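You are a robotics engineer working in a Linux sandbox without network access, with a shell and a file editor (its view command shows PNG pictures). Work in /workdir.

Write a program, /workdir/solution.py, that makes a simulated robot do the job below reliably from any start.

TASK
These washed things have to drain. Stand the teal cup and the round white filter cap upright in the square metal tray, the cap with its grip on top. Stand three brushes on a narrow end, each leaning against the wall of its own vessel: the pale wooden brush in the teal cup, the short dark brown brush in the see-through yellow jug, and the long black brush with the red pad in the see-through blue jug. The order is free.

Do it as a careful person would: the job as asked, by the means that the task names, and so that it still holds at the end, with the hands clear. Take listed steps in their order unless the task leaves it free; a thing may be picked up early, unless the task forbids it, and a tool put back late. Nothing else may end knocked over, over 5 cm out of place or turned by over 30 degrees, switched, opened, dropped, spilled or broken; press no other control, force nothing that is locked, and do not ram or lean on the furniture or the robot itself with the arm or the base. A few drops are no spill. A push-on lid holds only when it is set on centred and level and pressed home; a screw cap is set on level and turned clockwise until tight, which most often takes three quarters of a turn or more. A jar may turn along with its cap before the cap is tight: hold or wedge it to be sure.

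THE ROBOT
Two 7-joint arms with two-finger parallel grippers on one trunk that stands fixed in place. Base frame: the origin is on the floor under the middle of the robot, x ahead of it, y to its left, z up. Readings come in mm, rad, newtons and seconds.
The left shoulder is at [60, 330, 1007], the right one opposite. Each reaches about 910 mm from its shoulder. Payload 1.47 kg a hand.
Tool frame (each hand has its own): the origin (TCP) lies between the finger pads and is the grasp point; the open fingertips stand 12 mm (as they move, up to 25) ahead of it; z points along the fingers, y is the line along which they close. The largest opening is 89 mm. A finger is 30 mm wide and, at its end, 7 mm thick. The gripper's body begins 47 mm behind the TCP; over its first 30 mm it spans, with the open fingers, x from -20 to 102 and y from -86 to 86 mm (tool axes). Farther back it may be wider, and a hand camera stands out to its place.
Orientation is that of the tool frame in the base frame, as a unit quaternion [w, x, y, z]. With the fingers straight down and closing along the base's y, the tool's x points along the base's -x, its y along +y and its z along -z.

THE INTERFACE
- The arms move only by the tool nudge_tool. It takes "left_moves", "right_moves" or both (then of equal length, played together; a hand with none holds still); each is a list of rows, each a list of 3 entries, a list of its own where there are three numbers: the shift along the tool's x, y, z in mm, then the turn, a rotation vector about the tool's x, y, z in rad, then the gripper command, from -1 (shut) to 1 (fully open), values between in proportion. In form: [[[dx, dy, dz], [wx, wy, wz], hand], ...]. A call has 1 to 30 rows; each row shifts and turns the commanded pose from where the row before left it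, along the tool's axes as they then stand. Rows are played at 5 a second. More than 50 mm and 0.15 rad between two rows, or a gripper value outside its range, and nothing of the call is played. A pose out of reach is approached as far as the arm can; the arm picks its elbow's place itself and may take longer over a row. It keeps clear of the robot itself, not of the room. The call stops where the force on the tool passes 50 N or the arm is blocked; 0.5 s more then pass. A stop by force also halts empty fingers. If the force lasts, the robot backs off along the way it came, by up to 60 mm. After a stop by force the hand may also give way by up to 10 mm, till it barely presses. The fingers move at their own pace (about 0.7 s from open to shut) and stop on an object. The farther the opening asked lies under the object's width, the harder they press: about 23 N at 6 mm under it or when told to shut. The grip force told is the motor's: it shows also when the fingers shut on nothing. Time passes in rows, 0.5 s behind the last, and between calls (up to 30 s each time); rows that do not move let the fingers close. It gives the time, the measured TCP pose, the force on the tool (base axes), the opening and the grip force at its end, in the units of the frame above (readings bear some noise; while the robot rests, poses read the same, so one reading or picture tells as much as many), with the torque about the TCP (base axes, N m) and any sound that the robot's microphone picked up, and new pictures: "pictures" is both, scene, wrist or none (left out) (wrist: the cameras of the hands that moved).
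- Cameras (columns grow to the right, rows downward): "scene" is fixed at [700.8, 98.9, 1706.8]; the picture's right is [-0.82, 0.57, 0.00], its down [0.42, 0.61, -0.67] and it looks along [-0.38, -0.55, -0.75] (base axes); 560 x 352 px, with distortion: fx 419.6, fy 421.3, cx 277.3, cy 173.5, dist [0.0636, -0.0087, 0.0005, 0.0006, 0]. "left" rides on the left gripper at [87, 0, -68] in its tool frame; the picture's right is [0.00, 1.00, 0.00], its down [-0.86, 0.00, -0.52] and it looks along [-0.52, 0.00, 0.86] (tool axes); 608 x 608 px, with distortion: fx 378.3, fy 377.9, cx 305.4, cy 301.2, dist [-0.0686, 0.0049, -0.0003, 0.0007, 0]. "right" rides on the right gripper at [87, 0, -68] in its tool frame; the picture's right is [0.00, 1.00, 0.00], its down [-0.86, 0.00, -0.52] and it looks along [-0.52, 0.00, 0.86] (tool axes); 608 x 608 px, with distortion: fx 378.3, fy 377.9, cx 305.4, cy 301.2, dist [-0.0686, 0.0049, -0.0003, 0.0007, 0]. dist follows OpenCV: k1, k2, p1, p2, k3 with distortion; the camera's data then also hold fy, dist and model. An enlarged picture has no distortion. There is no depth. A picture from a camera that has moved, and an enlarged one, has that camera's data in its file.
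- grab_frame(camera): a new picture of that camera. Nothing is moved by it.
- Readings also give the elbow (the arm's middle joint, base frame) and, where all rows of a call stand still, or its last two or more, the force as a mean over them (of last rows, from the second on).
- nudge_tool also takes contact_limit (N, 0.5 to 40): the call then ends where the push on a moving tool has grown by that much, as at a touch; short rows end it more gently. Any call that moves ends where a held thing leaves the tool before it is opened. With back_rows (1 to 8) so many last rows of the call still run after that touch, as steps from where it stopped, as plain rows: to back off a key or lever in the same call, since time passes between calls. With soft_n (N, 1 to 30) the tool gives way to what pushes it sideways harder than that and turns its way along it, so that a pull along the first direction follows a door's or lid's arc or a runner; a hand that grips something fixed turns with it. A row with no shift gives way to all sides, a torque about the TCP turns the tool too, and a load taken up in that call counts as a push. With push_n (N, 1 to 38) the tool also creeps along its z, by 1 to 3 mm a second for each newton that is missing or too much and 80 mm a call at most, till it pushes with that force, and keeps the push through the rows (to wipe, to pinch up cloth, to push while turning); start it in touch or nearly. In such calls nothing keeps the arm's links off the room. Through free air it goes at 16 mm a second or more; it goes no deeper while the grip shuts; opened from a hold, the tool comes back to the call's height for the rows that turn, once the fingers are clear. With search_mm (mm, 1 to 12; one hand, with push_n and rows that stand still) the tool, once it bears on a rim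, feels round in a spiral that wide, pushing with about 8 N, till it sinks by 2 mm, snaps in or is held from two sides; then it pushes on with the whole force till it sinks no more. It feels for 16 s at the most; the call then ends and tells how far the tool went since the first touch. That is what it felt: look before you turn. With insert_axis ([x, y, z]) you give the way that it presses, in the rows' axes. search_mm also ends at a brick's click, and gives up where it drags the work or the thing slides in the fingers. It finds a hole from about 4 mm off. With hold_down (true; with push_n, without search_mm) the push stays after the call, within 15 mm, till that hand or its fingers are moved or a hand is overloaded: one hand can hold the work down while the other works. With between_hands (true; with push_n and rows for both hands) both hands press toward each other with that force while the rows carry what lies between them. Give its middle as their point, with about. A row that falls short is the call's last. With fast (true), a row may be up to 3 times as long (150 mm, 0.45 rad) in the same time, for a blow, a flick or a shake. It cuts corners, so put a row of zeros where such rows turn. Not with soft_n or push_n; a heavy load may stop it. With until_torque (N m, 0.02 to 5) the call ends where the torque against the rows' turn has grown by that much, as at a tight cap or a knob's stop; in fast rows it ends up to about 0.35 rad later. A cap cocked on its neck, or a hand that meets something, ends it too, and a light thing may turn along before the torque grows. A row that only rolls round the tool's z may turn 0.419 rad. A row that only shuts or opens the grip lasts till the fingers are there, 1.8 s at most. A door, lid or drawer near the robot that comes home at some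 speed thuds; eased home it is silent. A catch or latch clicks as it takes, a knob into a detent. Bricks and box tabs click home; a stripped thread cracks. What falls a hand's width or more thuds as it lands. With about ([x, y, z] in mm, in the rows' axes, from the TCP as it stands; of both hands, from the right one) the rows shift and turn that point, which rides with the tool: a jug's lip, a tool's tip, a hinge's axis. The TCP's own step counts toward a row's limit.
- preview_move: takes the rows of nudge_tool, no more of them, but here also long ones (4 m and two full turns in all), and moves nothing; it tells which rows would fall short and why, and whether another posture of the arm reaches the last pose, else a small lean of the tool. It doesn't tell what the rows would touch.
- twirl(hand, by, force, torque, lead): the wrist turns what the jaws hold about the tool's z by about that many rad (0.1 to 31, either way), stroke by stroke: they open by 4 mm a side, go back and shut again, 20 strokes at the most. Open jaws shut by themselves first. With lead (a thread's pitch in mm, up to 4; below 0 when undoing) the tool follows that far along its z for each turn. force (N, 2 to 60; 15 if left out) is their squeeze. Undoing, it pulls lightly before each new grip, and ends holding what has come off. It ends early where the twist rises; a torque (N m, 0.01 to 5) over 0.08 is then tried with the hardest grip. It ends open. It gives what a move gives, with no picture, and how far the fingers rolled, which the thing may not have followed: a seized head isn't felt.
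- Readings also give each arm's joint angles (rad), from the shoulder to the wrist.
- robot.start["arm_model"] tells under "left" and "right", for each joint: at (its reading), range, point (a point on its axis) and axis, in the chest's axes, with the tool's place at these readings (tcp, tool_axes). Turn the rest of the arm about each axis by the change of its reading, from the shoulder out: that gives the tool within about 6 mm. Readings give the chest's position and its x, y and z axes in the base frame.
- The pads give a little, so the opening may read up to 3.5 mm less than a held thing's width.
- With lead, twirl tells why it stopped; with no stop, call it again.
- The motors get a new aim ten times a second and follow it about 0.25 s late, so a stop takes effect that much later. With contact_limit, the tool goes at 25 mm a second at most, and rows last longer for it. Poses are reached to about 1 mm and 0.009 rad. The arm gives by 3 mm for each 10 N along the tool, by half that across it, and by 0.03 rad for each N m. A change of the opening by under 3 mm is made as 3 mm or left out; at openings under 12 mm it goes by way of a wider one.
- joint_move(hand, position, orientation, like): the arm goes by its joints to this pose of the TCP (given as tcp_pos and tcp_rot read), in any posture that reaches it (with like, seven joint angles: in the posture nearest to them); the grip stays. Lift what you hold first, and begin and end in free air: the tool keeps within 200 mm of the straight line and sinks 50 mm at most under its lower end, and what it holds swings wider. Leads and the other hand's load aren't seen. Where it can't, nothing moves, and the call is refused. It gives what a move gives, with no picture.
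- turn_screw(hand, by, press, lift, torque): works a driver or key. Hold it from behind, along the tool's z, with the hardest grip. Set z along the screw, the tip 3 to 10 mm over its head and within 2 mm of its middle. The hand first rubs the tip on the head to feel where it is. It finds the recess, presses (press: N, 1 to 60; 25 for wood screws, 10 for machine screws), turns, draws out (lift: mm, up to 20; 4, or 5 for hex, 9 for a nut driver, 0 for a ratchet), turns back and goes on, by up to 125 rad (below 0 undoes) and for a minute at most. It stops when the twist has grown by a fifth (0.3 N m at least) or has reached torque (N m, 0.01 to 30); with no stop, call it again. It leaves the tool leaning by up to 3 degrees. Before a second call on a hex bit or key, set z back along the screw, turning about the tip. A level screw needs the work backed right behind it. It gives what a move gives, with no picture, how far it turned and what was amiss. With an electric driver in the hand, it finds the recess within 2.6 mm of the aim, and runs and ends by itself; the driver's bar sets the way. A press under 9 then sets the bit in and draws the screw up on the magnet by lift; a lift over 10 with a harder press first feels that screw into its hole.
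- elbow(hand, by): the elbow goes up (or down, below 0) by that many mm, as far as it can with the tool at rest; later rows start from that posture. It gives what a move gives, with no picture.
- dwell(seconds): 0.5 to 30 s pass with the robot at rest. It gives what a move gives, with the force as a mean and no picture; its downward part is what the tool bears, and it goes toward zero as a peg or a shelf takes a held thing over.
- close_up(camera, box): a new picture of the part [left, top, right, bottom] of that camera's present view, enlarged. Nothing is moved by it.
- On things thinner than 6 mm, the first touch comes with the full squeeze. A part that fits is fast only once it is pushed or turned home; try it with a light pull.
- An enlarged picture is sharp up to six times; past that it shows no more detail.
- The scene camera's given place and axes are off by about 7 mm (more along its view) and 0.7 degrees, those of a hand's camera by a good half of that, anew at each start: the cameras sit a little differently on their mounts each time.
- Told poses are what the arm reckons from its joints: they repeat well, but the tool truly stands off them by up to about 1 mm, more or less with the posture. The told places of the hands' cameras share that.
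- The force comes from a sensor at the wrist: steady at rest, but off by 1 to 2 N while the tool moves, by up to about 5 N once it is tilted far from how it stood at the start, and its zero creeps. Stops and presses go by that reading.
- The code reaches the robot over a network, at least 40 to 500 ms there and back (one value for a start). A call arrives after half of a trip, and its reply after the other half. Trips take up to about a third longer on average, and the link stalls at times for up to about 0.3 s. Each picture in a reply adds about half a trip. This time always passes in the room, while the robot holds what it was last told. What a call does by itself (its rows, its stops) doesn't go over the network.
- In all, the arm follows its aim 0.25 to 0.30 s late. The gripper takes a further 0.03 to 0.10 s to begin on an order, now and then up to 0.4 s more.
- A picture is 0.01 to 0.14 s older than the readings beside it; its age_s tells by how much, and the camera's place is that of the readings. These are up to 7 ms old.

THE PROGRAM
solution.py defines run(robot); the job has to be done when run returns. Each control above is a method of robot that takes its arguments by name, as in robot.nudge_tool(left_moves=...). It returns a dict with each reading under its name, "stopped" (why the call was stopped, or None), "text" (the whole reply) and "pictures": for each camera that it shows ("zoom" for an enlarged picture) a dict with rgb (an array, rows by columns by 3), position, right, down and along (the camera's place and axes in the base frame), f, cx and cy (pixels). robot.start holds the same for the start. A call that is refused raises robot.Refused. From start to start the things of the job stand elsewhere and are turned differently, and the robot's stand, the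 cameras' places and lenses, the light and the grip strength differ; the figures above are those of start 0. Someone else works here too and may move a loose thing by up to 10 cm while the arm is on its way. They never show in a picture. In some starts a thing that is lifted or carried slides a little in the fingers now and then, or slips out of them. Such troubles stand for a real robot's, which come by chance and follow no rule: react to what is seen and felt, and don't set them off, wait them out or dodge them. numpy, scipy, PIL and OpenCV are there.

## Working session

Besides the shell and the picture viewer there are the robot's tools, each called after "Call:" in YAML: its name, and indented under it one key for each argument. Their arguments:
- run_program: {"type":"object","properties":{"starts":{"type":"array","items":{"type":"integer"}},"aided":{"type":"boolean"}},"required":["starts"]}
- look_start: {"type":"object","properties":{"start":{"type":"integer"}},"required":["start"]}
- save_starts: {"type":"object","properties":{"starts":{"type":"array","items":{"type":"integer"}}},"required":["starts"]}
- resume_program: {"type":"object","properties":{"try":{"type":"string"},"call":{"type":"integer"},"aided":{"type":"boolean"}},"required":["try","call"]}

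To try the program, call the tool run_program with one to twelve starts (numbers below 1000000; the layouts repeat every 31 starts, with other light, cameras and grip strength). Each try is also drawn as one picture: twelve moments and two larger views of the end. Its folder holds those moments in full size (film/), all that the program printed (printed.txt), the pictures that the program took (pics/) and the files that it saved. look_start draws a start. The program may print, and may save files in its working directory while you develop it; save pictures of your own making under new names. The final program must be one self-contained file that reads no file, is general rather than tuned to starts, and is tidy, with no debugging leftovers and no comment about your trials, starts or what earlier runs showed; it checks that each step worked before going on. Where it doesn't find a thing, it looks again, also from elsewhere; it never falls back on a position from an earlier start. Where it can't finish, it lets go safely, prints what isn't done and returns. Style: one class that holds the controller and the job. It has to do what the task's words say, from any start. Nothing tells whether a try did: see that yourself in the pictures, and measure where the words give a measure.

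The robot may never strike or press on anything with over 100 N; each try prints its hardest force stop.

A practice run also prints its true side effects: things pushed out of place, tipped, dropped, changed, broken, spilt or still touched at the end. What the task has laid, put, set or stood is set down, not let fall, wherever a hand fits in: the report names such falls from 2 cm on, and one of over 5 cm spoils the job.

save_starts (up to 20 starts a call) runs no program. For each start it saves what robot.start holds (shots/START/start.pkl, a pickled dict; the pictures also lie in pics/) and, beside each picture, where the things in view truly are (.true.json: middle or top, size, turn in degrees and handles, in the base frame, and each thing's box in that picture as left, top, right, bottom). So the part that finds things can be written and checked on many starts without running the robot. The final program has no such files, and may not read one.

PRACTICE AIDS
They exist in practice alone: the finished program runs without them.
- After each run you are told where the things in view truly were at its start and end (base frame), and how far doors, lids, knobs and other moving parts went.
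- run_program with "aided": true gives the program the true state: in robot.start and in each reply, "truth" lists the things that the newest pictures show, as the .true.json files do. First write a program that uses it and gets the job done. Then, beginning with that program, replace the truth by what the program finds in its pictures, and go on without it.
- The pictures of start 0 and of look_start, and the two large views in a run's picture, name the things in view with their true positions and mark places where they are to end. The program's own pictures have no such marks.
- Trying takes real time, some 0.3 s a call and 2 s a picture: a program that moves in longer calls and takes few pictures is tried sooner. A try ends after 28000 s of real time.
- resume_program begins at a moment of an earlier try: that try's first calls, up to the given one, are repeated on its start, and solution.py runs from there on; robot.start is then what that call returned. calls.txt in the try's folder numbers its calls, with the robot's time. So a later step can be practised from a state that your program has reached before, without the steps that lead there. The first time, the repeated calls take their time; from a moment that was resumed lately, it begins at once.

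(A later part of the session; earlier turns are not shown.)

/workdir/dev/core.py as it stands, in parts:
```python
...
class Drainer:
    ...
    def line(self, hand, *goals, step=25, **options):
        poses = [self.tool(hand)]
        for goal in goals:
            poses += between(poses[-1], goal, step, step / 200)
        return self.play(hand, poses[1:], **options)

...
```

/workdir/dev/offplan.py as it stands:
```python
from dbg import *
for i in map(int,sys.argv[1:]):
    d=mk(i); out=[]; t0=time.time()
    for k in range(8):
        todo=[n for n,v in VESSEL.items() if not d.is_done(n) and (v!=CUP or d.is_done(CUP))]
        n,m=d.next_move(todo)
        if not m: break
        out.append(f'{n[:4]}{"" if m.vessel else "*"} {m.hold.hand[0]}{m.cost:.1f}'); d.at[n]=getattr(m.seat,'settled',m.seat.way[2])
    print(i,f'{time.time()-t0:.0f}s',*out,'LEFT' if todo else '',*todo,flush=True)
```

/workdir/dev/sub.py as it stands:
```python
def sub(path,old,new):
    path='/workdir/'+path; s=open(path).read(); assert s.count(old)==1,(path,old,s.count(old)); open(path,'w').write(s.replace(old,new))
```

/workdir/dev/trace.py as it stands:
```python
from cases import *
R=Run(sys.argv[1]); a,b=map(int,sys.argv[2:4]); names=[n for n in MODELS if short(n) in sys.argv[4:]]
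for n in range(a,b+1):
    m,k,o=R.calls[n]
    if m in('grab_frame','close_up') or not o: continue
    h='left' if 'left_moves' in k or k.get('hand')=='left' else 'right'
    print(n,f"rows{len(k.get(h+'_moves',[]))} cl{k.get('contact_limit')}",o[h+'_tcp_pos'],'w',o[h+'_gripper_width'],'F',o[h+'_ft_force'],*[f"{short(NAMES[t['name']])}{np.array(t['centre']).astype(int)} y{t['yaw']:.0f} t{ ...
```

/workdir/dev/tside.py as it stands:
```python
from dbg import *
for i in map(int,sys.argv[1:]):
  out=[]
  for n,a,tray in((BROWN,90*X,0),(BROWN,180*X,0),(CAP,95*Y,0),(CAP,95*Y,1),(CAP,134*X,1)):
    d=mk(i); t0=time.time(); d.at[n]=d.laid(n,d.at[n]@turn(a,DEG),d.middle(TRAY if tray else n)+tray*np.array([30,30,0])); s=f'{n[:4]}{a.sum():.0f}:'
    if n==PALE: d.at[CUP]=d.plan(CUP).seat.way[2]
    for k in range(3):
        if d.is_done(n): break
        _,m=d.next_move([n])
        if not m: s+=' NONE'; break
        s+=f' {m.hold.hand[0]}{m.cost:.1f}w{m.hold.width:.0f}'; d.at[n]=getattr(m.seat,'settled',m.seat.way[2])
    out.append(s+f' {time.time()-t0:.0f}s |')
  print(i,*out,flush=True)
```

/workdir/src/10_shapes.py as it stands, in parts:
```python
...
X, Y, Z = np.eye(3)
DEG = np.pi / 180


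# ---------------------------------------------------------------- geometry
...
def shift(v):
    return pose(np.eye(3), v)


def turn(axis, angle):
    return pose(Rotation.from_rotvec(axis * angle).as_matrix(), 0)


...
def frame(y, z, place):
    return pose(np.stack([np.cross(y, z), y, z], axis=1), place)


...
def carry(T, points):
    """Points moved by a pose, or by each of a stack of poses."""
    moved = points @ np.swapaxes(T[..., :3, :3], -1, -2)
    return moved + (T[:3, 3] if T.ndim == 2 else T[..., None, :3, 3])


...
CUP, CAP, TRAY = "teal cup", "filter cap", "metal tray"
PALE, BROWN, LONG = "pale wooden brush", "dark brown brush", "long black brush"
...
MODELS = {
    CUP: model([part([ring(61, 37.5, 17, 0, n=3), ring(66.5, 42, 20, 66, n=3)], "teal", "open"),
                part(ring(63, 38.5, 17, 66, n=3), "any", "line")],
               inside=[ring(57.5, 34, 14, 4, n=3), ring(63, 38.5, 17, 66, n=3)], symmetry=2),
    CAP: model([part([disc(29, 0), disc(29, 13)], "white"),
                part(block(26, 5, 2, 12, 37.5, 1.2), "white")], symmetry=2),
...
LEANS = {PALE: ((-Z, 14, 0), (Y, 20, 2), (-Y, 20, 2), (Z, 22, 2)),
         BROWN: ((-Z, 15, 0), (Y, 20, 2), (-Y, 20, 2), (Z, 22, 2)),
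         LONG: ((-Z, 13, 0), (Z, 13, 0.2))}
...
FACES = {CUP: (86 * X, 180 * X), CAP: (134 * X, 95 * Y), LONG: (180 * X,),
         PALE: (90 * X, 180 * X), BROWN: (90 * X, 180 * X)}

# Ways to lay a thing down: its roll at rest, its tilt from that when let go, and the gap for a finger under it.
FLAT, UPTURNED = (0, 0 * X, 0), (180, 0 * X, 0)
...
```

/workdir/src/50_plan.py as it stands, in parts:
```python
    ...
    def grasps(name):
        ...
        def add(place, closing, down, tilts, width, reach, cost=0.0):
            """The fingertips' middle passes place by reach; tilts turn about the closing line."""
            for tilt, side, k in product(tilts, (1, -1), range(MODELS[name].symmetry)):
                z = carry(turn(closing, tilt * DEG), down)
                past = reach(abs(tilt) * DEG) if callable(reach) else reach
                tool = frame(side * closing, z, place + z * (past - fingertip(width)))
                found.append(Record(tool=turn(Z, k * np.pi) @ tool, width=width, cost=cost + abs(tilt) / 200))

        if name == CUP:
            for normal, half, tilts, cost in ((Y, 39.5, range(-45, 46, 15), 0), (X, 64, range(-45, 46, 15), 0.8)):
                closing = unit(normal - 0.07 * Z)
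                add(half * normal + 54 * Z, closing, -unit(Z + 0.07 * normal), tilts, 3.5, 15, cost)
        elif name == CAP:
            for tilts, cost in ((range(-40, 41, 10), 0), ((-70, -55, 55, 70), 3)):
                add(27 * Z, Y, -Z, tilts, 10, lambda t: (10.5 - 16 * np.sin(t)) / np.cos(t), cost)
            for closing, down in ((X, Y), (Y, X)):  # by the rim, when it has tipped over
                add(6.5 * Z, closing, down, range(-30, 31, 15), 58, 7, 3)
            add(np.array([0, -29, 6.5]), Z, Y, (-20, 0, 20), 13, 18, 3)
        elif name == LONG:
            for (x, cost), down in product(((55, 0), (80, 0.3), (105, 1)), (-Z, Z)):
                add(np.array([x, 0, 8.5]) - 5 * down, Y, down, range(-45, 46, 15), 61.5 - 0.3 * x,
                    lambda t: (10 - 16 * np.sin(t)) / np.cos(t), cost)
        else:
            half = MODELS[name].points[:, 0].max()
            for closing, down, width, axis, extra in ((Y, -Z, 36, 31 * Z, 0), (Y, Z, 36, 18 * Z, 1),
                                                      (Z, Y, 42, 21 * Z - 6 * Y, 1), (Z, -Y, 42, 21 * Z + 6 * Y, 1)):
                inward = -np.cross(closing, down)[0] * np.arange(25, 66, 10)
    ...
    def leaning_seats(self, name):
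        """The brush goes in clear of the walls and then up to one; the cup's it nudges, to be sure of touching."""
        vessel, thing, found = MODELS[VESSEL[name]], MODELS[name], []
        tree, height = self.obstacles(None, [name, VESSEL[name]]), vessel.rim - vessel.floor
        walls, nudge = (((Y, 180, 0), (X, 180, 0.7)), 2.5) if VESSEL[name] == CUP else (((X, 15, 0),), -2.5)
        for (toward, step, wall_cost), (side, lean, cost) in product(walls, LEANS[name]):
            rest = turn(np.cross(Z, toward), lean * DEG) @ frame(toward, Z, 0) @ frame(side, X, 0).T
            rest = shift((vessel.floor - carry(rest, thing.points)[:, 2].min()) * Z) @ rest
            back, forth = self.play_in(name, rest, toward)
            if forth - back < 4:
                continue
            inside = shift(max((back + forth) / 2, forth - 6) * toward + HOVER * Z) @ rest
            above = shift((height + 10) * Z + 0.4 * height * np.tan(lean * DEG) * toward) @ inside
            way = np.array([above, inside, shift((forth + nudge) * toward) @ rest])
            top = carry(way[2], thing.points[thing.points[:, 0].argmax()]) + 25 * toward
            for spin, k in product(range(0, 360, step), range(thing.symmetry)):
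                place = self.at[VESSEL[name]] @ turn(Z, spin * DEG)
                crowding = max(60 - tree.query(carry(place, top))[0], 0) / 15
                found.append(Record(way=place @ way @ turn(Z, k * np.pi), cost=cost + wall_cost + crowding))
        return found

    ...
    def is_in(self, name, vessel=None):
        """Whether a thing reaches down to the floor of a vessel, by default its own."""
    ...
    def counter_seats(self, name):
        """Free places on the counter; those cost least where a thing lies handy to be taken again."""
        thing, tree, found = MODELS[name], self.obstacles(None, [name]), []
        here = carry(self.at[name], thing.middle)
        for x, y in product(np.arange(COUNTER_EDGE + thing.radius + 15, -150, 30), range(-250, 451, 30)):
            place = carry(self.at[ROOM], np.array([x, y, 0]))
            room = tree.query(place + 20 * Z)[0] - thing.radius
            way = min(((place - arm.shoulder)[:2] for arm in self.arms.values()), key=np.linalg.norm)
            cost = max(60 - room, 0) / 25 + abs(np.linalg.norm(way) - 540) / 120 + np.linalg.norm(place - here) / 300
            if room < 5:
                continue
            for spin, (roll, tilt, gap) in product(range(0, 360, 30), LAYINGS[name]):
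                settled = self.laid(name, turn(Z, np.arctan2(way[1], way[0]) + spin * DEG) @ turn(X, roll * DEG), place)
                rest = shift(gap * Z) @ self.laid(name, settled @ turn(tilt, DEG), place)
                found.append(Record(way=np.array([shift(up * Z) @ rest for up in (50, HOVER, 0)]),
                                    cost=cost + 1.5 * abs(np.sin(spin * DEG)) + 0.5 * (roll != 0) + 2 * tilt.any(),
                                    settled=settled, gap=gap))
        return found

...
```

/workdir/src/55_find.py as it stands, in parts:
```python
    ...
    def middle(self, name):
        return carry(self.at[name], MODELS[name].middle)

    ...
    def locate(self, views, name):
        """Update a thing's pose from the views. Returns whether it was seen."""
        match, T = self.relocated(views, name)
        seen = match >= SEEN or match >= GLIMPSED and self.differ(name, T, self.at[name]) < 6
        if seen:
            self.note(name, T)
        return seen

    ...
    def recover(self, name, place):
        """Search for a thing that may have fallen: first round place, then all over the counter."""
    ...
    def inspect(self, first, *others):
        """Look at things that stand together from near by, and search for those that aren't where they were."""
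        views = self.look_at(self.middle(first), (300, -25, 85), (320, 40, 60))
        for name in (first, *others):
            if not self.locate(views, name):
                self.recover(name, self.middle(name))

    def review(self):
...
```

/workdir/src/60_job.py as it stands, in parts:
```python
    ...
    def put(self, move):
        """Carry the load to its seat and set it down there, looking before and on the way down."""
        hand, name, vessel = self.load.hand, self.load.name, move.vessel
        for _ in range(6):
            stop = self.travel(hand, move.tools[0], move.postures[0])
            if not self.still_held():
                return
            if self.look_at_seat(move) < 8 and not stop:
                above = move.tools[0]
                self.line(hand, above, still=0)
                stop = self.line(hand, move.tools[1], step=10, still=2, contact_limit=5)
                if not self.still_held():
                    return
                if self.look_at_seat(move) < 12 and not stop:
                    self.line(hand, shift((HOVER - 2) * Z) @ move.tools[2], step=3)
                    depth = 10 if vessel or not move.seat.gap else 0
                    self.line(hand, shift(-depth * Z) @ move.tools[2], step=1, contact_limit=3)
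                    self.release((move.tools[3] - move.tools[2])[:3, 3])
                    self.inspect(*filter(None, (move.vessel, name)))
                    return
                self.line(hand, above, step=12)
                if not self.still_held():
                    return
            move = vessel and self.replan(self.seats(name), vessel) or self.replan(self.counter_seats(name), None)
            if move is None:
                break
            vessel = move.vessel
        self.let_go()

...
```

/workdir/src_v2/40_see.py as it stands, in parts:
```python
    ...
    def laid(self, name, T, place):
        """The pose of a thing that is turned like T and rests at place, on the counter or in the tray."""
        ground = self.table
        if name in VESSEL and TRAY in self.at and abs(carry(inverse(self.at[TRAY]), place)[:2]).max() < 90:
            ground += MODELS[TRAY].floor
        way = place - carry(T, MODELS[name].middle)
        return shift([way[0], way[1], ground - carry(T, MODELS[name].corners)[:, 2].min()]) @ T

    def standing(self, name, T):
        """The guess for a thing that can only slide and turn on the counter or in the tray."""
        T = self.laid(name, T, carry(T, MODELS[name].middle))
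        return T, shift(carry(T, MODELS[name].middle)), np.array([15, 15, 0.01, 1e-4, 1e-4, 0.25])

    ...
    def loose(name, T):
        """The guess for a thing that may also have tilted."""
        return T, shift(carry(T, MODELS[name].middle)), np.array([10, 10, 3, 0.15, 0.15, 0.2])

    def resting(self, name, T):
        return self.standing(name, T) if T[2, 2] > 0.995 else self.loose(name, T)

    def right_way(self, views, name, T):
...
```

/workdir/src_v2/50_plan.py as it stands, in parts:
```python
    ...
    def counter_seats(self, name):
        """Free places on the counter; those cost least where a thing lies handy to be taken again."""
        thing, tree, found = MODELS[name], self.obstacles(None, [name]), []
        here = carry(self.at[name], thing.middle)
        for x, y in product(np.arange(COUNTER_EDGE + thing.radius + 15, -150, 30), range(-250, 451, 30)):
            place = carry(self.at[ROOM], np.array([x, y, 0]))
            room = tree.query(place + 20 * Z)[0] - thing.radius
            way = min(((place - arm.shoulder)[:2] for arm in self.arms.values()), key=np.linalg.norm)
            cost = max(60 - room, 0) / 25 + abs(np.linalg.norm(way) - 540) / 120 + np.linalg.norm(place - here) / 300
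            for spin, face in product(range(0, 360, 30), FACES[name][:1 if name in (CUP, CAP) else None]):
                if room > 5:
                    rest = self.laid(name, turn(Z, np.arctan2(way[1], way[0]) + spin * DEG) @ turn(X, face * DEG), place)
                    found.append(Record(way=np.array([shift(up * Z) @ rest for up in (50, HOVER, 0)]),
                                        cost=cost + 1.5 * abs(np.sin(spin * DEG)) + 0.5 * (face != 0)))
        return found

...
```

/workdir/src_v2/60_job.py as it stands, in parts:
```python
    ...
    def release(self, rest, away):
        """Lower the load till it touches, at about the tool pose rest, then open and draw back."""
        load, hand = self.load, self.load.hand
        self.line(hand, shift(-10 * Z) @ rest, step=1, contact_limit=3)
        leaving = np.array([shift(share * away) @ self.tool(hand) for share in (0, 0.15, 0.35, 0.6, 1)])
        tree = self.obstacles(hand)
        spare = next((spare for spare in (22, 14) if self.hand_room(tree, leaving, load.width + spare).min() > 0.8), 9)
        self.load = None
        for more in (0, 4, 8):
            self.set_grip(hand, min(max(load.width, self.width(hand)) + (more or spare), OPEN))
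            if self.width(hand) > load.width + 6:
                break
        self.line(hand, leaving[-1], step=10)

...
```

```bash
cd /workdir && PYTHONPATH=dev python - <<'E'
from sub import sub
sub('src/50_plan.py','''            rest = turn(np.cross(Z, toward), lean * DEG) @ frame(toward, Z, 0) @ frame(side, X, 0).T
''','''            on_end = frame(toward, Z, 0) @ frame(side, X, 0).T @ shift(-thing.middle)
            rest = turn(np.cross(Z, toward), lean * DEG) @ on_end
''')
sub('src/40_see.py','''        return self.standing(name, T) if T[2, 2] > 0.995 else self.loose(name, T)
''','''        """The guess for a thing that lies on one of its faces if T is near that, else for a loose one."""
        for face, spin in product((0 * X, *FACES.get(name, ())), (0, np.pi)):
            up = T[:3, :3] @ (turn(face, DEG) @ turn(Z, spin))[2, :3]
            if up[2] > LEVEL:
                return self.standing(name, self.laid(name, turn(np.cross(up, Z), 1) @ T, carry(T, MODELS[name].middle)))
        return self.loose(name, T)
''')
sub('src/10_shapes.py','''DEG = np.pi / 180
''','''DEG = np.pi / 180
LEVEL = np.cos(6 * DEG)
''')
sub('src/55_find.py','''            if not self.locate(views, name):
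                self.recover(name, self.middle(name))
''','''            place = self.middle(name)
            if self.at[name][2, 2] < LEVEL and not (name in LEANS and self.is_in(name)):
                del self.at[name]  # it may have rolled on
            if name not in self.at or not self.locate(views, name):
                self.recover(name, place)
''')
sub('dev/tside.py',",(CAP,95*Y,0),(CAP,95*Y,1),(CAP,134*X,1)","")
sub('dev/tside.py',"s+=f' {m.hold.hand[0]}","s+=f' z{m.seat.way[2][2,1:3].round(1)}{m.hold.hand[0]}")
E
bash dev/build.sh; cd dev; python tside.py 27 15 3 16 & python tside.py 0 5 9 12; wait; cd ..; for r in 202 222; do echo $r; grep -E " cap " runs/019_start$r/log.txt | grep -v "PLAN [^cN]" | cut -c1-100 | tail -12; done; grep -E "pale" runs/019_start222/log.txt | tail -8
```

```text
27 dark90: z[0.3 0. ]l7.5w42 3s | dark180: z[ 0.  -0.4]l5.6w36 3s |
15 dark90: z[0.3 0. ]l8.2w42 4s | dark180: z[-0.  -0.4]l6.4w36 4s |
3 dark90: z[0.3 0. ]l9.4w42 3s | dark180: z[-0.  -0.4]l5.9w36 3s |
0 dark90: z[ 0.7 -0.7]r11.4w42 z[ 0.  -0.4]r5.9w36 10s | dark180: z[ 0. -1.]r8.9w36 z[ 0.  -0.4]r5.9w36 11s |
16 dark90: z[ 0.7 -0.7]l5.8w42 z[-0.  -0.4]l7.1w36 8s | dark180: z[-0.  -0.4]l6.7w36 2s |
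5 dark90: z[ 0.7 -0.7]l8.7w42 z[ 0.  -0.4]l6.3w36 8s | dark180: z[ 0. -1.]l6.8w36 z[ 0.  -0.4]l6.3w36 9s |
9 dark90: z[0.3 0. ]l7.5w42 3s | dark180: z[-0.  -0.4]l5.7w36 3s |
12 dark90: NONE 3s | dark180: NONE 3s |
202
#32 UPSET cap right ->None cost 1.3 tilt 10
#35    see cap rs m0.70 mv0.5 e(0,-0,0)
#39    see cap rs m0.52 mv0.2 e(0,0,0)
#57    fallen cap 0.80 e(-1,-0,-0) tilt 136/133
#57 PLAN cup right ->tray cost 10.8 tilt 16 of cup cap brown long
#76 PLAN cup right ->tray cost 10.8 tilt 16 of cup cap brown long
#202  inspect tray cup cap pale
#209    see cap srr m0.74 mv1.2 e(-1,-0,0) tilt 135/133
Not done: the filter cap does not stand in the metal tray.
222
#32 UPSET cap right ->None cost 1.6 tilt 20
#35    see cap rs m0.71 mv0.9 e(0,-0,0)
#39    see cap rs m0.57 mv0.3 e(0,-0,0)
#57    fallen cap 0.77 e(-1,-0,-1) tilt 95/95
#57 PLAN cup right ->tray cost 13.0 tilt 45 of cup cap brown long
#207  inspect tray cup cap pale
#214    see cap srr m0.65 mv1.3 e(-1,-0,0) tilt 96/95
Not done: the filter cap does not stand in the metal tray.
#127    see pale rs m0.51 rival0.52@8 mv0.8 e(-0,-1,-0) tilt 90/92
#127    load pale prior m0.49 e(-0,-1,-1) tilt 90/92 
#131  inspect cup pale
#140    see pale srr m0.60 mv9.8 e(-2,-1,1) tilt 91/87
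#140   put pale done
#207  inspect tray cup cap pale
#214    see pale srr m0.65 mv2.3 e(-1,-1,1) tilt 89/87
#228 END pale est L27s F-1 G1 true L3b F-3 G-1
```

```bash
cd /workdir && PYTHONPATH=dev python - <<'E'
from sub import sub
s=open('/workdir/src/10_shapes.py').read()
a=s.index('# Ways to lay a thing down'); b=s.index('TRUST =')
s=s[:a]+'''# Ways to lay a thing down: its roll at rest, and its tilt from that when it is let go.
LAYINGS = {CUP: [(0, tilt * X) for tilt in (0, 30, -30)],
           CAP: [(0, 40 * axis) for axis in (0 * X, X, -X, Y, -Y)],
           PALE: [(roll, 0 * X) for roll in (0, 90, -90, 180)],
           BROWN: [(roll, 0 * X) for roll in (0, 90, -90, 180)],
           LONG: [(roll, 0 * X) for roll in (0, 180)]}

'''+s[b:]
open('/workdir/src/10_shapes.py','w').write(s)
sub('src/50_plan.py','(roll, tilt, gap) in','(roll, tilt) in')
sub('src/50_plan.py','rest = shift(gap * Z) @ self.laid','rest = self.laid')
sub('src/50_plan.py',', gap=gap','')
sub('src/60_job.py','''                    depth = 10 if vessel or not move.seat.gap else 0
                    self.line(hand, shift(-depth * Z)''','''                    self.line(hand, shift(-10 * Z)''')
sub('src/50_plan.py','''            for closing, down in ((X, Y), (Y, X)):  # by the rim, when it has tipped over
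                add(6.5 * Z, closing, down, range(-30, 31, 15), 58, 7, 3)
            add(np.array([0, -29, 6.5]), Z, Y, (-20, 0, 20), 13, 18, 3)
''','''            add(30 * Z - 26 * X, Y, X, [0], 10, 20, 3)  # this and the next two are for a cap that has tipped over
            add(6.5 * Z, X, Y, range(-60, 61, 15), 58, 7, 3)
            add(6.5 * Z - 29 * Y, Z, Y, (-20, 0, 20), 13, 18, 3)
''')
sub('dev/tside.py',"(BROWN,180*X,0)","(BROWN,180*X,0),(CAP,95*Y,0),(CAP,95*Y,1),(CAP,134*X,1)")
sub('dev/tside.py',"z{m.seat.way[2][2,1:3].round(1)}","")
E
bash dev/build.sh; cd dev; python tside.py 27 15 3 16 & python tside.py 0 5 9 12; wait
```

```text
27 dark90: l7.5w42 3s | dark180: l5.6w36 3s | filt95: r9.9w10 r1.1w10 6s | filt95: NONE 0s | filt134: r10.2w13 r1.1w10 6s |
15 dark90: l8.2w42 4s | dark180: l6.4w36 4s | filt95: l10.0w10 l1.1w10 7s | filt95: NONE 1s | filt134: NONE 1s |
0 dark90: r9.1w42 r7.9w42 10s | dark180: r8.9w36 r5.9w36 11s | filt95: r12.4w10 r1.1w10 8s | filt95: r6.5w10 2s | filt134: r11.9w58 r1.1w10 8s |
3 dark90: l9.4w42 3s | dark180: l5.9w36 3s | filt95: r10.5w10 r1.1w10 7s | filt95: NONE 1s | filt134: NONE 0s |
5 dark90: l6.9w42 l8.2w42 13s | dark180: l6.8w36 l6.3w36 9s | filt95: r2.4w10 2s | filt95: r8.5w10 2s | filt134: NONE 0s |
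9 dark90: l7.5w42 3s | dark180: l5.7w36 3s | filt95: r1.8w10 1s | filt95: r1.9w10 2s | filt134: r8.1w13 r1.2w10 7s |
12 dark90: NONE 3s | dark180: NONE 3s | filt95: r2.7w10 2s | filt95: r4.6w10 1s | filt134: NONE 0s |
16 dark90: NONE 40s | dark180: l6.7w36 2s | filt95: r11.2w10 r1.2w10 6s | filt95: NONE 0s | filt134: r10.1w13 r1.1w10 6s |
```

```bash
cd /workdir/dev && (python offplan.py $(seq 0 2 30) > /tmp/a.txt & python offplan.py $(seq 1 2 29) > /tmp/b.txt; wait); sort -n /tmp/a.txt /tmp/b.txt
```

```text
0 8s teal r7.1 filt r2.1 pale r1.2 dark r2.6 long r1.0 
1 9s teal r9.8 filt r2.4 pale r1.5 dark r2.3 long l1.1 
2 9s teal r10.1 filt r2.5 pale r1.2 dark l2.1 long r1.1 
3 8s teal r10.3 filt r2.9 pale r1.3 dark l2.0 long l1.3 
4 9s teal r10.8 filt r5.3 pale r1.0 dark l1.7 long l1.1 
5 7s teal r12.0 filt r4.0 pale r2.7 dark l5.4 long l1.3 
6 9s teal r9.8 filt r2.1 pale r1.4 dark l1.8 long r1.3 
7 9s teal r10.4 filt r2.4 pale r1.6 dark l1.9 long l1.2 
8 9s teal r10.1 filt r2.7 pale r1.2 dark l1.7 long l1.1 
9 8s teal r10.2 filt r3.0 pale r1.4 dark l1.8 long l1.1 
10 10s teal r7.6 filt r2.5 pale r2.0 dark r2.7 long r1.3 
11 9s teal r10.3 filt r2.7 pale r1.5 dark l2.0 long l1.1 
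12 8s teal r11.7 filt r2.9 pale r1.8 dark l6.4 long l1.3 
13 11s teal r9.7 filt r2.4 pale r0.9 dark l1.8 long l1.1 
14 9s teal r11.0 filt r2.5 pale r2.3 dark l1.8 long r1.0 
15 8s teal l9.8 filt l2.7 pale l1.0 dark l2.6 long l1.5 
16 8s teal r10.7 filt r2.7 pale r1.6 dark l2.1 long l1.2 
17 9s teal r10.0 filt r2.8 pale r1.3 dark l2.0 long r1.1 
18 18s teal l9.0 filt l1.7 pale l1.3 long l1.7 dark* l4.8 dark l4.1 
19 9s teal r9.5 filt r2.0 pale r1.7 dark l1.9 long r1.1 
20 8s teal r9.8 filt r2.5 pale r1.2 dark l2.4 long l1.1 
21 10s teal r9.7 filt r2.3 pale r1.2 dark l1.6 long l1.0 
22 8s teal r9.6 filt r2.3 pale r1.5 dark l1.9 long r1.1 
23 10s teal r9.6 filt r1.9 pale r1.2 dark l1.9 long l1.0 
24 7s teal r7.9 filt r2.0 pale r5.3 dark r2.0 long r0.9 
25 15s teal r10.4 filt r2.7 pale r2.0 long l1.1 dark* l2.1 dark l2.5 
26 9s teal r10.3 filt r2.4 pale r1.7 dark l2.1 long r1.1 
27 8s teal r11.0 filt r2.6 pale r2.4 dark l1.9 long l1.2 
28 8s teal r10.8 filt r5.4 pale r1.0 dark l2.0 long l1.1 
29 8s teal r9.7 filt r2.3 pale r1.5 dark l2.1 long r1.2 
30 10s teal r9.4 filt r1.9 pale r1.4 dark l1.8 long r0.9 
```

Call:
run_program:
  starts: [213,201,225,229,227,222]
  aided: true

```text
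start 213: the program ran to its end; ended at 617 s after 281 calls; force stops 0; side effects: none; picture: runs/020_start213/film.png
truly, at the start (base frame, mm): clothes brush middle [573.0, -39.0, 913.0], turned 94.0 degrees; catch jug middle [838.0, 15.0, 960.0], turned -57.0 degrees; suede brush middle [647.0, 91.0, 924.0], turned 90.0 degrees; measuring jug middle [721.0, 296.0, 953.0], turned -66.0 degrees; steam water cup middle [684.0, -43.0, 936.0], turned 4.0 degrees; steel tray middle [799.0, -223.0, 925.0], turned 95.0 degrees; pump filter middle [633.0, -298.0, 922.0], turned 4.0 degrees; collar brush middle [616.0, -209.0, 924.0], turned 4.0 degrees
truly, at the end (base frame, mm): clothes brush middle [800.0, 45.0, 1027.0], turned 153.0 degrees; catch jug middle [838.0, 15.0, 960.0], turned -57.0 degrees; suede brush middle [720.0, 315.0, 955.0], turned -146.0 degrees; measuring jug middle [722.0, 296.0, 953.0], turned -67.0 degrees; steam water cup middle [780.0, -252.0, 940.0], turned -10.0 degrees; steel tray middle [799.0, -223.0, 925.0], turned 95.0 degrees; pump filter middle [835.0, -165.0, 926.0], turned -25.0 degrees; collar brush middle [742.0, -244.0, 969.0], turned -11.0 degrees; denim patch middle [358.0, -625.0, 904.0], its own corners [[298.0, -706.0, 904.0], [434.0, -684.0, 905.0], [417.0, -548.0, 904.0], [282.0, -569.0, 906.0]], 100% lying open
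truly, parts that move: detergent pump slides from 0 (shut) to 18 (open) mm: -0 at the start, -0 to -0 on the way, -0 at the end; softener pump slides from 0 (shut) to 18 (open) mm: -0 at the start, -0 to -0 on the way, -0 at the end; water distiller switch turns from -7 (shut) to 7 (open) degrees: -7 at the start, -7 to -7 on the way, -7 at the end; dial turns from 0 (shut) to 355 (open) degrees: 0 at the start, 0 to 0 on the way, 0 at the end; oxy bleach pump slides from 0 (shut) to 18 (open) mm: -0 at the start, -0 to -0 on the way, -0 at the end; water distiller head turns from 0 (shut) to 100 (open) degrees: -0 at the start, -0 to -0 on the way, -0 at the end; top rag chest drawer slides from 0 (shut) to 475 (open) mm: 0 at the start, 0 to 0 on the way, 0 at the end; second rag chest drawer slides from 0 (shut) to 475 (open) mm: 0 at the start, 0 to 0 on the way, 0 at the end

start 201: the program ran to its end; ended at 516 s after 249 calls; force stops 0; side effects: none; picture: runs/020_start201/film.png
truly, at the start (base frame, mm): clothes brush middle [409.0, 412.0, 914.0], turned 141.0 degrees; catch jug middle [530.0, 636.0, 961.0], turned 149.0 degrees; suede brush middle [368.0, 595.0, 924.0], turned 8.0 degrees; measuring jug middle [290.0, 782.0, 953.0], turned 176.0 degrees; steam water cup middle [488.0, 489.0, 936.0], turned 51.0 degrees; steel tray middle [730.0, 421.0, 926.0], turned 145.0 degrees; pump filter middle [601.0, 239.0, 922.0], turned 30.0 degrees; collar brush middle [562.0, 326.0, 924.0], turned 51.0 degrees
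truly, at the end (base frame, mm): clothes brush middle [548.0, 594.0, 1028.0], turned -88.0 degrees; catch jug middle [531.0, 635.0, 961.0], turned 149.0 degrees; suede brush middle [313.0, 780.0, 956.0], turned 177.0 degrees; measuring jug middle [290.0, 781.0, 953.0], turned 175.0 degrees; steam water cup middle [702.0, 404.0, 940.0], turned -20.0 degrees; steel tray middle [730.0, 421.0, 926.0], turned 145.0 degrees; pump filter middle [719.0, 498.0, 926.0], turned 54.0 degrees; collar brush middle [697.0, 389.0, 970.0], turned 70.0 degrees; label printer print button middle [525.0, -464.0, 981.0], slid to -0.0 (shut 0.0, open 2.0); sewing machine foot lever middle [374.0, -660.0, 1121.0], turned to 50.0 degrees (shut 0.0, open 50.0); label printer tape lid middle [599.0, -426.0, 1008.0], turned to -0.0 degrees (shut 0.0, open 100.0); sewing machine sew button middle [311.0, -675.0, 1103.0], slid to -0.0 (shut 0.0, open 2.0); label printer word dial middle [560.0, -327.0, 937.0], turned to 0.0 degrees (shut 0.0, open 180.0); label printer switch middle [622.0, -344.0, 984.0], turned to -7.0 degrees (shut -7.0, open 7.0); label printer middle [569.0, -457.0, 953.0], turned -129.0 degrees
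truly, parts that move: label printer print button slides from 0 (shut) to 2 (open) mm: -0 at the start, -0 to -0 on the way, -0 at the end; label printer tape lid turns from 0 (shut) to 100 (open) degrees: -0 at the start, -0 to -0 on the way, -0 at the end; label printer word dial turns from 0 (shut) to 180 (open) degrees: 0 at the start, 0 to 0 on the way, 0 at the end; label printer switch turns from -7 (shut) to 7 (open) degrees: -7 at the start, -7 to -7 on the way, -7 at the end; sewing machine foot lever turns from 0 (shut) to 50 (open) degrees: 50 at the start, 50 to 50 on the way, 50 at the end; sewing machine sew button slides from 0 (shut) to 2 (open) mm: -0 at the start, -0 to -0 on the way, -0 at the end; dial turns from 0 (shut) to 355 (open) degrees: 0 at the start, 0 to 0 on the way, 0 at the end; detergent pump slides from 0 (shut) to 18 (open) mm: -0 at the start, -0 to -0 on the way, -0 at the end

start 225: the program ran to its end; ended at 622 s after 287 calls; force stops 0; side effects: dose jug was pushed out of place; picture: runs/020_start225/film.png
truly, at the start (base frame, mm): clothes brush middle [540.0, -94.0, 902.0], turned 90.0 degrees; catch jug middle [788.0, 0.0, 949.0], turned -85.0 degrees; suede brush middle [613.0, 54.0, 912.0], turned 93.0 degrees; measuring jug middle [766.0, 179.0, 941.0], turned -42.0 degrees; steam water cup middle [650.0, -106.0, 924.0], turned 0.0 degrees; steel tray middle [771.0, -323.0, 914.0], turned -76.0 degrees; pump filter middle [576.0, -340.0, 910.0], turned 80.0 degrees; collar brush middle [570.0, -266.0, 912.0], turned 0.0 degrees
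truly, at the end (base frame, mm): clothes brush middle [756.0, 26.0, 1006.0], turned 167.0 degrees; catch jug middle [788.0, 0.0, 949.0], turned -85.0 degrees; suede brush middle [675.0, 139.0, 942.0], turned 91.0 degrees; measuring jug middle [694.0, 130.0, 941.0], turned -15.0 degrees; steam water cup middle [738.0, -316.0, 928.0], turned -61.0 degrees; steel tray middle [771.0, -323.0, 914.0], turned -76.0 degrees; pump filter middle [811.0, -256.0, 914.0], turned 44.0 degrees; collar brush middle [724.0, -324.0, 957.0], turned 29.0 degrees
truly, parts that move: detergent pump slides from 0 (shut) to 18 (open) mm: -0 at the start, -0 to -0 on the way, -0 at the end; softener pump slides from 0 (shut) to 18 (open) mm: -0 at the start, -0 to -0 on the way, -0 at the end; water distiller switch turns from -7 (shut) to 7 (open) degrees: -7 at the start, -7 to -7 on the way, -7 at the end; water distiller head turns from 0 (shut) to 100 (open) degrees: -0 at the start, -0 to -0 on the way, -0 at the end; dial turns from 0 (shut) to 355 (open) degrees: 0 at the start, 0 to 0 on the way, 0 at the end; oxy bleach pump slides from 0 (shut) to 18 (open) mm: -0 at the start, -0 to -0 on the way, -0 at the end; top rag chest drawer slides from 0 (shut) to 475 (open) mm: 0 at the start, 0 to 0 on the way, 0 at the end; second rag chest drawer slides from 0 (shut) to 475 (open) mm: 0 at the start, 0 to 0 on the way, 0 at the end

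start 229: the program ran to its end; ended at 778 s after 311 calls; force stops 0; side effects: none; picture: runs/020_start229/film.png
truly, at the start (base frame, mm): clothes brush middle [603.0, -13.0, 917.0], turned 96.0 degrees; catch jug middle [870.0, 73.0, 964.0], turned -167.0 degrees; suede brush middle [707.0, 104.0, 927.0], turned -118.0 degrees; measuring jug middle [785.0, 251.0, 956.0], turned -141.0 degrees; steam water cup middle [713.0, -13.0, 939.0], turned 6.0 degrees; steel tray middle [854.0, -226.0, 929.0], turned -160.0 degrees; pump filter middle [651.0, -265.0, 925.0], turned 178.0 degrees; collar brush middle [621.0, -182.0, 927.0], turned -4.0 degrees
truly, at the end (base frame, mm): clothes brush middle [858.0, 71.0, 1022.0], turned -168.0 degrees; catch jug middle [870.0, 73.0, 964.0], turned -167.0 degrees; suede brush middle [585.0, 190.0, 924.0], turned 158.0 degrees; measuring jug middle [785.0, 251.0, 956.0], turned -141.0 degrees; steam water cup middle [826.0, -209.0, 943.0], turned 18.0 degrees; steel tray middle [854.0, -226.0, 929.0], turned -160.0 degrees; pump filter middle [820.0, -297.0, 929.0], turned -159.0 degrees; collar brush middle [789.0, -220.0, 973.0], turned -162.0 degrees; denim patch middle [410.0, -607.0, 908.0], its own corners [[352.0, -690.0, 907.0], [487.0, -663.0, 909.0], [465.0, -528.0, 908.0], [331.0, -554.0, 909.0]], 100% lying open
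truly, parts that move: detergent pump slides from 0 (shut) to 18 (open) mm: -0 at the start, -0 to -0 on the way, -0 at the end; softener pump slides from 0 (shut) to 18 (open) mm: -0 at the start, -0 to -0 on the way, -0 at the end; water distiller head turns from 0 (shut) to 100 (open) degrees: -0 at the start, -0 to -0 on the way, -0 at the end; water distiller switch turns from -7 (shut) to 7 (open) degrees: -7 at the start, -7 to -7 on the way, -7 at the end; dial turns from 0 (shut) to 355 (open) degrees: 0 at the start, 0 to 0 on the way, 0 at the end; oxy bleach pump slides from 0 (shut) to 18 (open) mm: -0 at the start, -0 to -0 on the way, -0 at the end; top rag chest drawer slides from 0 (shut) to 475 (open) mm: 0 at the start, 0 to 0 on the way, 0 at the end; second rag chest drawer slides from 0 (shut) to 475 (open) mm: 0 at the start, 0 to 0 on the way, 0 at the end

start 227: the program ran to its end; ended at 791 s after 300 calls; force stops 0; side effects: dryer water cup tipped; picture: runs/020_start227/film.png
truly, at the start (base frame, mm): clothes brush middle [370.0, -447.0, 904.0], turned 46.0 degrees; catch jug middle [616.0, -561.0, 951.0], turned -145.0 degrees; suede brush middle [554.0, -411.0, 914.0], turned 155.0 degrees; measuring jug middle [671.0, -358.0, 943.0], turned -60.0 degrees; steam water cup middle [441.0, -532.0, 926.0], turned -44.0 degrees; steel tray middle [403.0, -745.0, 916.0], turned -44.0 degrees; pump filter middle [165.0, -612.0, 912.0], turned -31.0 degrees; collar brush middle [272.0, -592.0, 914.0], turned -44.0 degrees
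truly, at the end (base frame, mm): clothes brush middle [620.0, -519.0, 1017.0], turned 110.0 degrees; catch jug middle [616.0, -561.0, 951.0], turned -145.0 degrees; suede brush middle [665.0, -345.0, 945.0], turned -59.0 degrees; measuring jug middle [671.0, -358.0, 943.0], turned -60.0 degrees; steam water cup middle [344.0, -658.0, 961.0], turned -36.0 degrees; steel tray middle [378.0, -720.0, 916.0], turned -37.0 degrees; pump filter middle [389.0, -779.0, 916.0], turned -157.0 degrees; collar brush middle [272.0, -592.0, 914.0], turned -44.0 degrees
truly, parts that move: detergent pump slides from 0 (shut) to 18 (open) mm: -0 at the start, -0 to -0 on the way, -0 at the end; softener pump slides from 0 (shut) to 18 (open) mm: -0 at the start, -0 to -0 on the way, -0 at the end; dial turns from 0 (shut) to 355 (open) degrees: 0 at the start, 0 to 0 on the way, 0 at the end; oxy bleach pump slides from 0 (shut) to 18 (open) mm: -0 at the start, -0 to -0 on the way, -0 at the end; top rag chest drawer slides from 0 (shut) to 475 (open) mm: 0 at the start, 0 to 0 on the way, 0 at the end; second rag chest drawer slides from 0 (shut) to 475 (open) mm: 0 at the start, 0 to 0 on the way, 0 at the end; water distiller switch turns from -7 (shut) to 7 (open) degrees: -7 at the start, -7 to -7 on the way, -7 at the end; water distiller head turns from 0 (shut) to 100 (open) degrees: -0 at the start, -0 to -0 on the way, -0 at the end

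start 222: the program ran to its end; ended at 759 s after 314 calls; force stops 0; side effects: none; picture: runs/020_start222/film.png
truly, at the start (base frame, mm): clothes brush middle [611.0, -2.0, 912.0], turned 97.0 degrees; catch jug middle [883.0, 86.0, 959.0], turned -104.0 degrees; suede brush middle [675.0, 105.0, 922.0], turned 78.0 degrees; measuring jug middle [720.0, 273.0, 951.0], turned -58.0 degrees; steam water cup middle [722.0, -2.0, 934.0], turned 7.0 degrees; steel tray middle [862.0, -220.0, 924.0], turned 1.0 degrees; pump filter middle [652.0, -247.0, 920.0], turned -175.0 degrees; collar brush middle [661.0, -170.0, 922.0], turned 7.0 degrees
truly, at the end (base frame, mm): clothes brush middle [861.0, 90.0, 1027.0], turned -156.0 degrees; catch jug middle [883.0, 86.0, 959.0], turned -104.0 degrees; suede brush middle [714.0, 297.0, 954.0], turned 63.0 degrees; measuring jug middle [719.0, 274.0, 951.0], turned -60.0 degrees; steam water cup middle [884.0, -203.0, 938.0], turned -60.0 degrees; steel tray middle [862.0, -220.0, 924.0], turned 1.0 degrees; pump filter middle [819.0, -239.0, 922.0], turned -160.0 degrees; collar brush middle [885.0, -202.0, 944.0], turned -57.0 degrees; denim patch middle [423.0, -598.0, 903.0], its own corners [[366.0, -681.0, 902.0], [501.0, -654.0, 904.0], [478.0, -518.0, 903.0], [344.0, -546.0, 904.0]], 100% lying open; label printer word dial middle [206.0, -638.0, 935.0], turned to 0.0 degrees (shut 0.0, open 180.0)
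truly, parts that move: label printer word dial turns from 0 (shut) to 180 (open) degrees: 0 at the start, 0 to 0 on the way, 0 at the end; detergent pump slides from 0 (shut) to 18 (open) mm: -0 at the start, -0 to -0 on the way, -0 at the end; softener pump slides from 0 (shut) to 18 (open) mm: -0 at the start, -0 to -0 on the way, -0 at the end; water distiller switch turns from -7 (shut) to 7 (open) degrees: -7 at the start, -7 to -7 on the way, -7 at the end; dial turns from 0 (shut) to 355 (open) degrees: 0 at the start, 0 to 0 on the way, 0 at the end; oxy bleach pump slides from 0 (shut) to 18 (open) mm: -0 at the start, -0 to -0 on the way, -0 at the end; top rag chest drawer slides from 0 (shut) to 475 (open) mm: 0 at the start, 0 to 0 on the way, 0 at the end; second rag chest drawer slides from 0 (shut) to 475 (open) mm: 0 at the start, 0 to 0 on the way, 0 at the end
```

```bash
cd /workdir && sed -n '/PLAN brown/,$p' runs/020_start225/log.txt | cut -c1-150 | head -50; echo; sed -n '/PLAN pale/,$p' runs/020_start222/log.txt | cut -c1-130 | head -24
```

```text
#180 PLAN brown left ->yel cost 9.5 tilt 25 of brown long
#183    see brown ls m0.57 mv1.4 e(1,-1,2) tilt 90/90
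#187    see brown ls m0.51 mv1.6 e(1,-1,2) tilt 90/90
#188    grip 0 -> 41.9 27.9N
#189   take True
#192    see brown ls m0.47 mv6.5 e(-0,-0,1) tilt 90/89
#192    load brown prior m0.20 e(-4,-1,1) tilt 90/89 APPLIED e(-0,-0,1) tilt 90/89
#192    see yel ls m0.47 mv3.4 e(-1,-0,2)
#192    seat shift 9.4 w41.9
#192   replan left ->yel cost 5.4 tilt 22
#195    see brown ls m0.49 mv1.4 e(2,0,1) tilt 90/90
#195    load brown prior m0.46 e(1,0,2) tilt 90/90 
#195    see yel ls m0.45 mv0.6 e(-1,-0,2)
#195    seat shift 0.6 w41.9
#199    see brown ls m0.42 mv1.4 e(1,-0,-0) tilt 90/90
#199    load brown prior m0.39 e(1,-0,1) tilt 90/90 
#199    see yel ls m0.37 rival0.41@7 mv4.3 e(-1,-2,2)
#199    seat shift 5.0 w41.9
#202    grip 51 -> 50.2 0.0N touch=True dz0.7
#203  inspect yel brown
#212    see yel sll m0.55 mv109.7 e(2,0,2)
#212    see brown sll m0.59 mv35.0 e(0,-2,0) tilt 71/70
#212   put brown done
#215 PLAN long left ->blue cost 1.1 tilt 88 of long
#218    see long ls m0.56 mv1.2 e(0,-1,1)
#222    see long ls m0.49 mv100.7 e(1,-0,1)
#223  inspect long
#231    see long srr m0.62 mv1.1 e(0,-0,1)
#231   take False
#234 PLAN long left ->blue cost 1.1 tilt 88 of long
#237    see long ls m0.59 mv0.9 e(0,-1,1)
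#241    see long ls m0.57 mv0.5 e(-0,-1,1)
#242    grip 0 -> 45.5 28.0N
#243   take True
#246    see long ls m0.49 mv0.7 e(-0,-1,-0) tilt 103/103
#246    load long prior m0.46 e(-1,-1,-1) tilt 103/103 
#246    see blue ls m0.52 mv0.7 e(1,0,1)
#246    seat shift 1.0 w45.5
#250    see long ls m0.47 mv0.9 e(-1,-1,-1) tilt 103/103
#250    load long prior m0.45 e(-1,-1,-1) tilt 103/103 
#250    see blue ls m0.47 mv2.2 e(1,-2,1)
#250    seat shift 2.0 w45.5
#253    grip 68 -> 67.3 0.0N touch=True dz-0.9
#254  inspect blue long
#263    see blue srr m0.47 mv4.4 e(3,-0,1)
#263    see long srr m0.62 mv59.0 e(1,1,1) tilt 118/118
#263   put long done
#266 PLAN None NONE of
#266  inspect tray cup cap pale
#273    see tray srr m0.77 mv0.3 e(0,1,1)

#110 PLAN pale right ->cup cost 3.8 tilt 57 of cap pale brown long
#113    see pale rs m0.72 mv0.7 e(-1,-1,0)
#115    STOP right stopped in row 8 (right hand): the force on the tool changed by as much as was asked; the commanded pose now li
#117    see pale rs m0.68 mv62.9 e(-1,-1,0)
#118  inspect pale
#126    see pale srr m0.71 mv1.2 e(-2,-1,0)
#126   take False
#129 PLAN pale right ->cup cost 3.9 tilt 57 of cap pale brown long
#132    see pale rs m0.71 mv0.6 e(-1,-1,0)
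#136    see pale rs m0.72 mv0.2 e(-1,-1,0)
#137    grip 0 -> 36.0 27.8N
#138   take True
#141    see pale rs m0.66 mv4.5 e(-0,-0,0) tilt 89/90
#141    load pale prior m0.43 e(-1,0,4) tilt 90/90 APPLIED e(-0,-0,0) tilt 89/90
#141    see cup rs m0.68 mv1.0 e(-0,-1,0)
#141    seat shift 5.4 w36.0
#145    see pale rs m0.58 rival0.34@55 mv1.7 e(-1,0,-1) tilt 90/90
#145    load pale prior m0.53 e(-1,0,0) tilt 90/90 
#145    see cup rs m0.61 mv2.4 e(-2,-1,0)
#145    seat shift 2.2 w36.0
#148    grip 58 -> 58.1 0.0N touch=True dz-0.5
#149  inspect cup pale
#157    see cup srr m0.76 mv3.8 e(-1,-1,0)
#157    see pale srr m0.13 rival0.29@70 mv3.1 e(-22,35,24) tilt 90/89
```

```bash
cd /workdir/dev && python trace.py 020_start225 199 206 yel brown; python trace.py 020_start222 145 152 pale; sed -n '/#157/,$p' ../runs/020_start222/log.txt | grep -E "pale|PLAN" | cut -c1-110 | head -14;  echo; sed -n '/SCRAM/,$p' ../runs/020_start229/log.txt | grep -E "brown|long" | cut -c1-110 | tail -32
```

```text
200 rows4 clNone [750.3, 188.9, 997.7] w 41.9 F [0.5, 0.5, -2.1] brown[754 191 958] y19 t90 yel[766 179 941] y-42 t0 
201 rows24 cl3 [749.8, 188.9, 985.0] w 41.9 F [0.8, 0.7, -1.4] brown[753 190 946] y20 t90 yel[766 178 941] y-42 t0 STOP
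202 rows2 clNone [749.8, 188.9, 984.7] w 50.2 F [0.2, 0.5, -2.2] brown[756 192 946] y20 t88 yel[766 177 941] y-42 t1 
203 rows8 clNone [727.8, 182.3, 1040.9] w 50.2 F [0.4, 0.6, -3.5] brown[ 734  185 1002] y20 t89 yel[744 171 997] y-42 t1 
204 rows29 clNone [329.9, 328.6, 1223.7] w 51.2 F [-0.1, 0.1, -0.7] brown[675 139 942] y91 t70 yel[694 130 941] y-15 t0 
205 rows0 clNone [329.4, 329.9, 1223.1] w 51.2 F [-0.3, 0.1, -0.6] brown[675 139 942] y91 t70 yel[694 130 941] y-15 t0 
146 rows5 clNone [834.3, -160.9, 1032.1] w 36.0 F [0.4, -0.1, -0.6] pale[ 862 -167  981] y-58 t90 
147 rows23 cl3 [833.4, -161.3, 1019.2] w 36.0 F [0.5, -0.2, 0.6] pale[ 862 -168  968] y-57 t90 STOP
148 rows2 clNone [833.4, -161.3, 1019.2] w 58.1 F [0.4, -0.1, 0.0] pale[ 885 -202  944] y-57 t89 
149 rows7 clNone [785.9, -177.1, 1051.0] w 58.1 F [0.3, -0.1, 0.0] pale[ 885 -202  944] y-57 t89 
150 rows26 clNone [329.1, -329.8, 1232.1] w 58.1 F [0.3, -0.3, -0.1] pale[ 885 -202  944] y-57 t89 
152 rows16 clNone [798.9, -179.4, 1118.9] w 88.8 F [0.3, -0.3, 0.0] pale[ 885 -202  944] y-57 t89 
#157    see pale srr m0.13 rival0.29@70 mv3.1 e(-22,35,24) tilt 90/89
#157  RECOVER pale
#166    see pale srrr m0.34 mv97.3 e(-9,-3,12) tilt 97/89
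#166    fallen pale 0.34 e(-9,-3,12) tilt 97/89
#166   put pale done
#169 PLAN brown left ->yel cost 5.9 tilt 40 of cap brown long
#193 PLAN brown left ->yel cost 7.4 tilt 40 of cap brown long
#225 PLAN long left ->blue cost 1.3 tilt 88 of cap long
#249 PLAN long left ->blue cost 1.4 tilt 73 of cap long
#284 PLAN None NONE of cap
#284  inspect tray cup cap pale
#300    see pale srr m0.34 mv71.4 e(-3,-2,11) tilt 98/89
#314 PLAN None NONE of cap pale
Not done: the pale wooden brush does not stand in the teal cup.

#84 PLAN cup right ->tray cost 11.7 tilt 30 of cup cap brown long
#115 PLAN cap right ->tray cost 2.9 tilt 30 of cap pale brown long
#147 PLAN long left ->blue cost 1.3 tilt 88 of pale brown long
#150    see long ls m0.54 mv1.0 e(-0,-1,1)
#154    see long ls m0.56 mv0.6 e(-1,-1,1)
#158  RECOVER long
#168    fallen long 0.68 e(-1,-1,1)
#171 PLAN long left ->blue cost 1.4 tilt 88 of pale brown long
#174    see long ls m0.32 mv3.0 e(-1,2,1)
#178    see long ls m0.33 mv1.5 e(-1,0,1)
#183    see long ls m0.34 mv5.0 e(-2,-0,-1) tilt 103/103
#183    load long prior m0.29 e(-3,-1,4) tilt 103/103 
#187    see long ls m0.33 mv4.8 e(-3,1,0) tilt 102/103
#187    load long prior m0.27 e(-3,1,5) tilt 103/103 
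#191  inspect blue long
#200    see long sll m0.45 mv39.0 e(-0,0,0) tilt 118/118
#200   put long done
#203 PLAN pale left ->None cost 3.9 tilt 25 of pale brown
#243 PLAN pale right ->cup cost 3.6 tilt 49 of pale brown
#276 PLAN None NONE of brown
#290  inspect blue long
#297    see long sll m0.46 mv0.3 e(-0,0,-0) tilt 118/118
#297  inspect brown
#303  RECOVER brown
#311    fallen brown 0.50 e(0,1,2) tilt 90/90
#311 PLAN None NONE of brown
Not done: the dark brown brush does not stand in the yellow jug.
#311 END brown est out true L0s F-36 G-208
#311 END long est L28k F-0 G-1 true L28k F1 G2
```

```bash
cd /workdir && sed -n '/RECOVER cup/,$p' runs/020_start227/log.txt | grep -E "cup|STOP|tray" | cut -c1-110 | head -36
```

```text
#38  RECOVER cup
#46    fallen cup 0.33 e(-0,-8,-45)
#72 PLAN cup right ->tray cost 8.4 tilt 4 of cup cap brown long
#75    see cup rs m0.27 rival0.31@45 mv6.8 e(-5,-5,-45)
#79    see cup rs m0.33 mv68.8 e(-28,-42,-47) tilt 0/14
#80  inspect cup
#87    see cup srr m0.36 mv89.8 e(13,10,-45)
#90    see cup sss m0.52 mv71.2 e(-21,-43,-45)
#90  inspect cup
#96    see cup srr m0.26 rival0.30@22 mv4.5 e(11,6,-45)
#96 PLAN cup right ->tray cost 8.4 tilt 4 of cup cap brown long
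#99    see cup rs m0.27 mv6.7 e(10,12,-45)
#103    see cup rs m0.32 mv87.2 e(-32,-43,-47) tilt 0/14
#104  inspect cup
#111    see cup srr m0.34 mv89.6 e(16,8,-45)
#114    see cup sss m0.51 mv68.3 e(-20,-43,-45)
#114  inspect cup
#120    see cup srr m0.25 rival0.32@11 mv5.3 e(13,7,-45)
#120 PLAN cup right ->tray cost 8.6 tilt 16 of cup cap brown long
#123    see cup rs m0.33 mv27.0 e(-7,-2,-45)
#127    see cup rs m0.13 rival0.23@59 mv2.0 e(25,33,-37) tilt 0/84
#130  inspect cup
#137    see cup srr m0.15 rival0.25@40 mv5.2 e(16,24,-35) tilt 0/84
#137  RECOVER cup
#145    see cup srrr m0.13 rival0.24@37 mv6.7 e(17,24,-35) tilt 0/84
#145    fallen cup 0.76 e(1,1,1) tilt 84/84
#148    see tray sss m0.76 mv48.8 e(-1,-2,-1)
#148  inspect tray
#154    see tray srr m0.78 mv51.4 e(-1,-0,-1)
#154 PLAN cap right ->tray cost 1.8 tilt 30 of cup cap brown long
#167    see tray rs m0.76 mv3.1 e(-0,1,-1)
#171    see tray rs m0.77 mv2.1 e(1,-0,-1)
#175  inspect tray cap
#182    see tray srr m0.74 mv1.6 e(-0,0,-1)
#185 PLAN brown right ->yel cost 2.7 tilt 40 of cup brown long
#190    STOP right stopped in row 8 (right hand): the force on the tool changed by as much as was asked; the c
```

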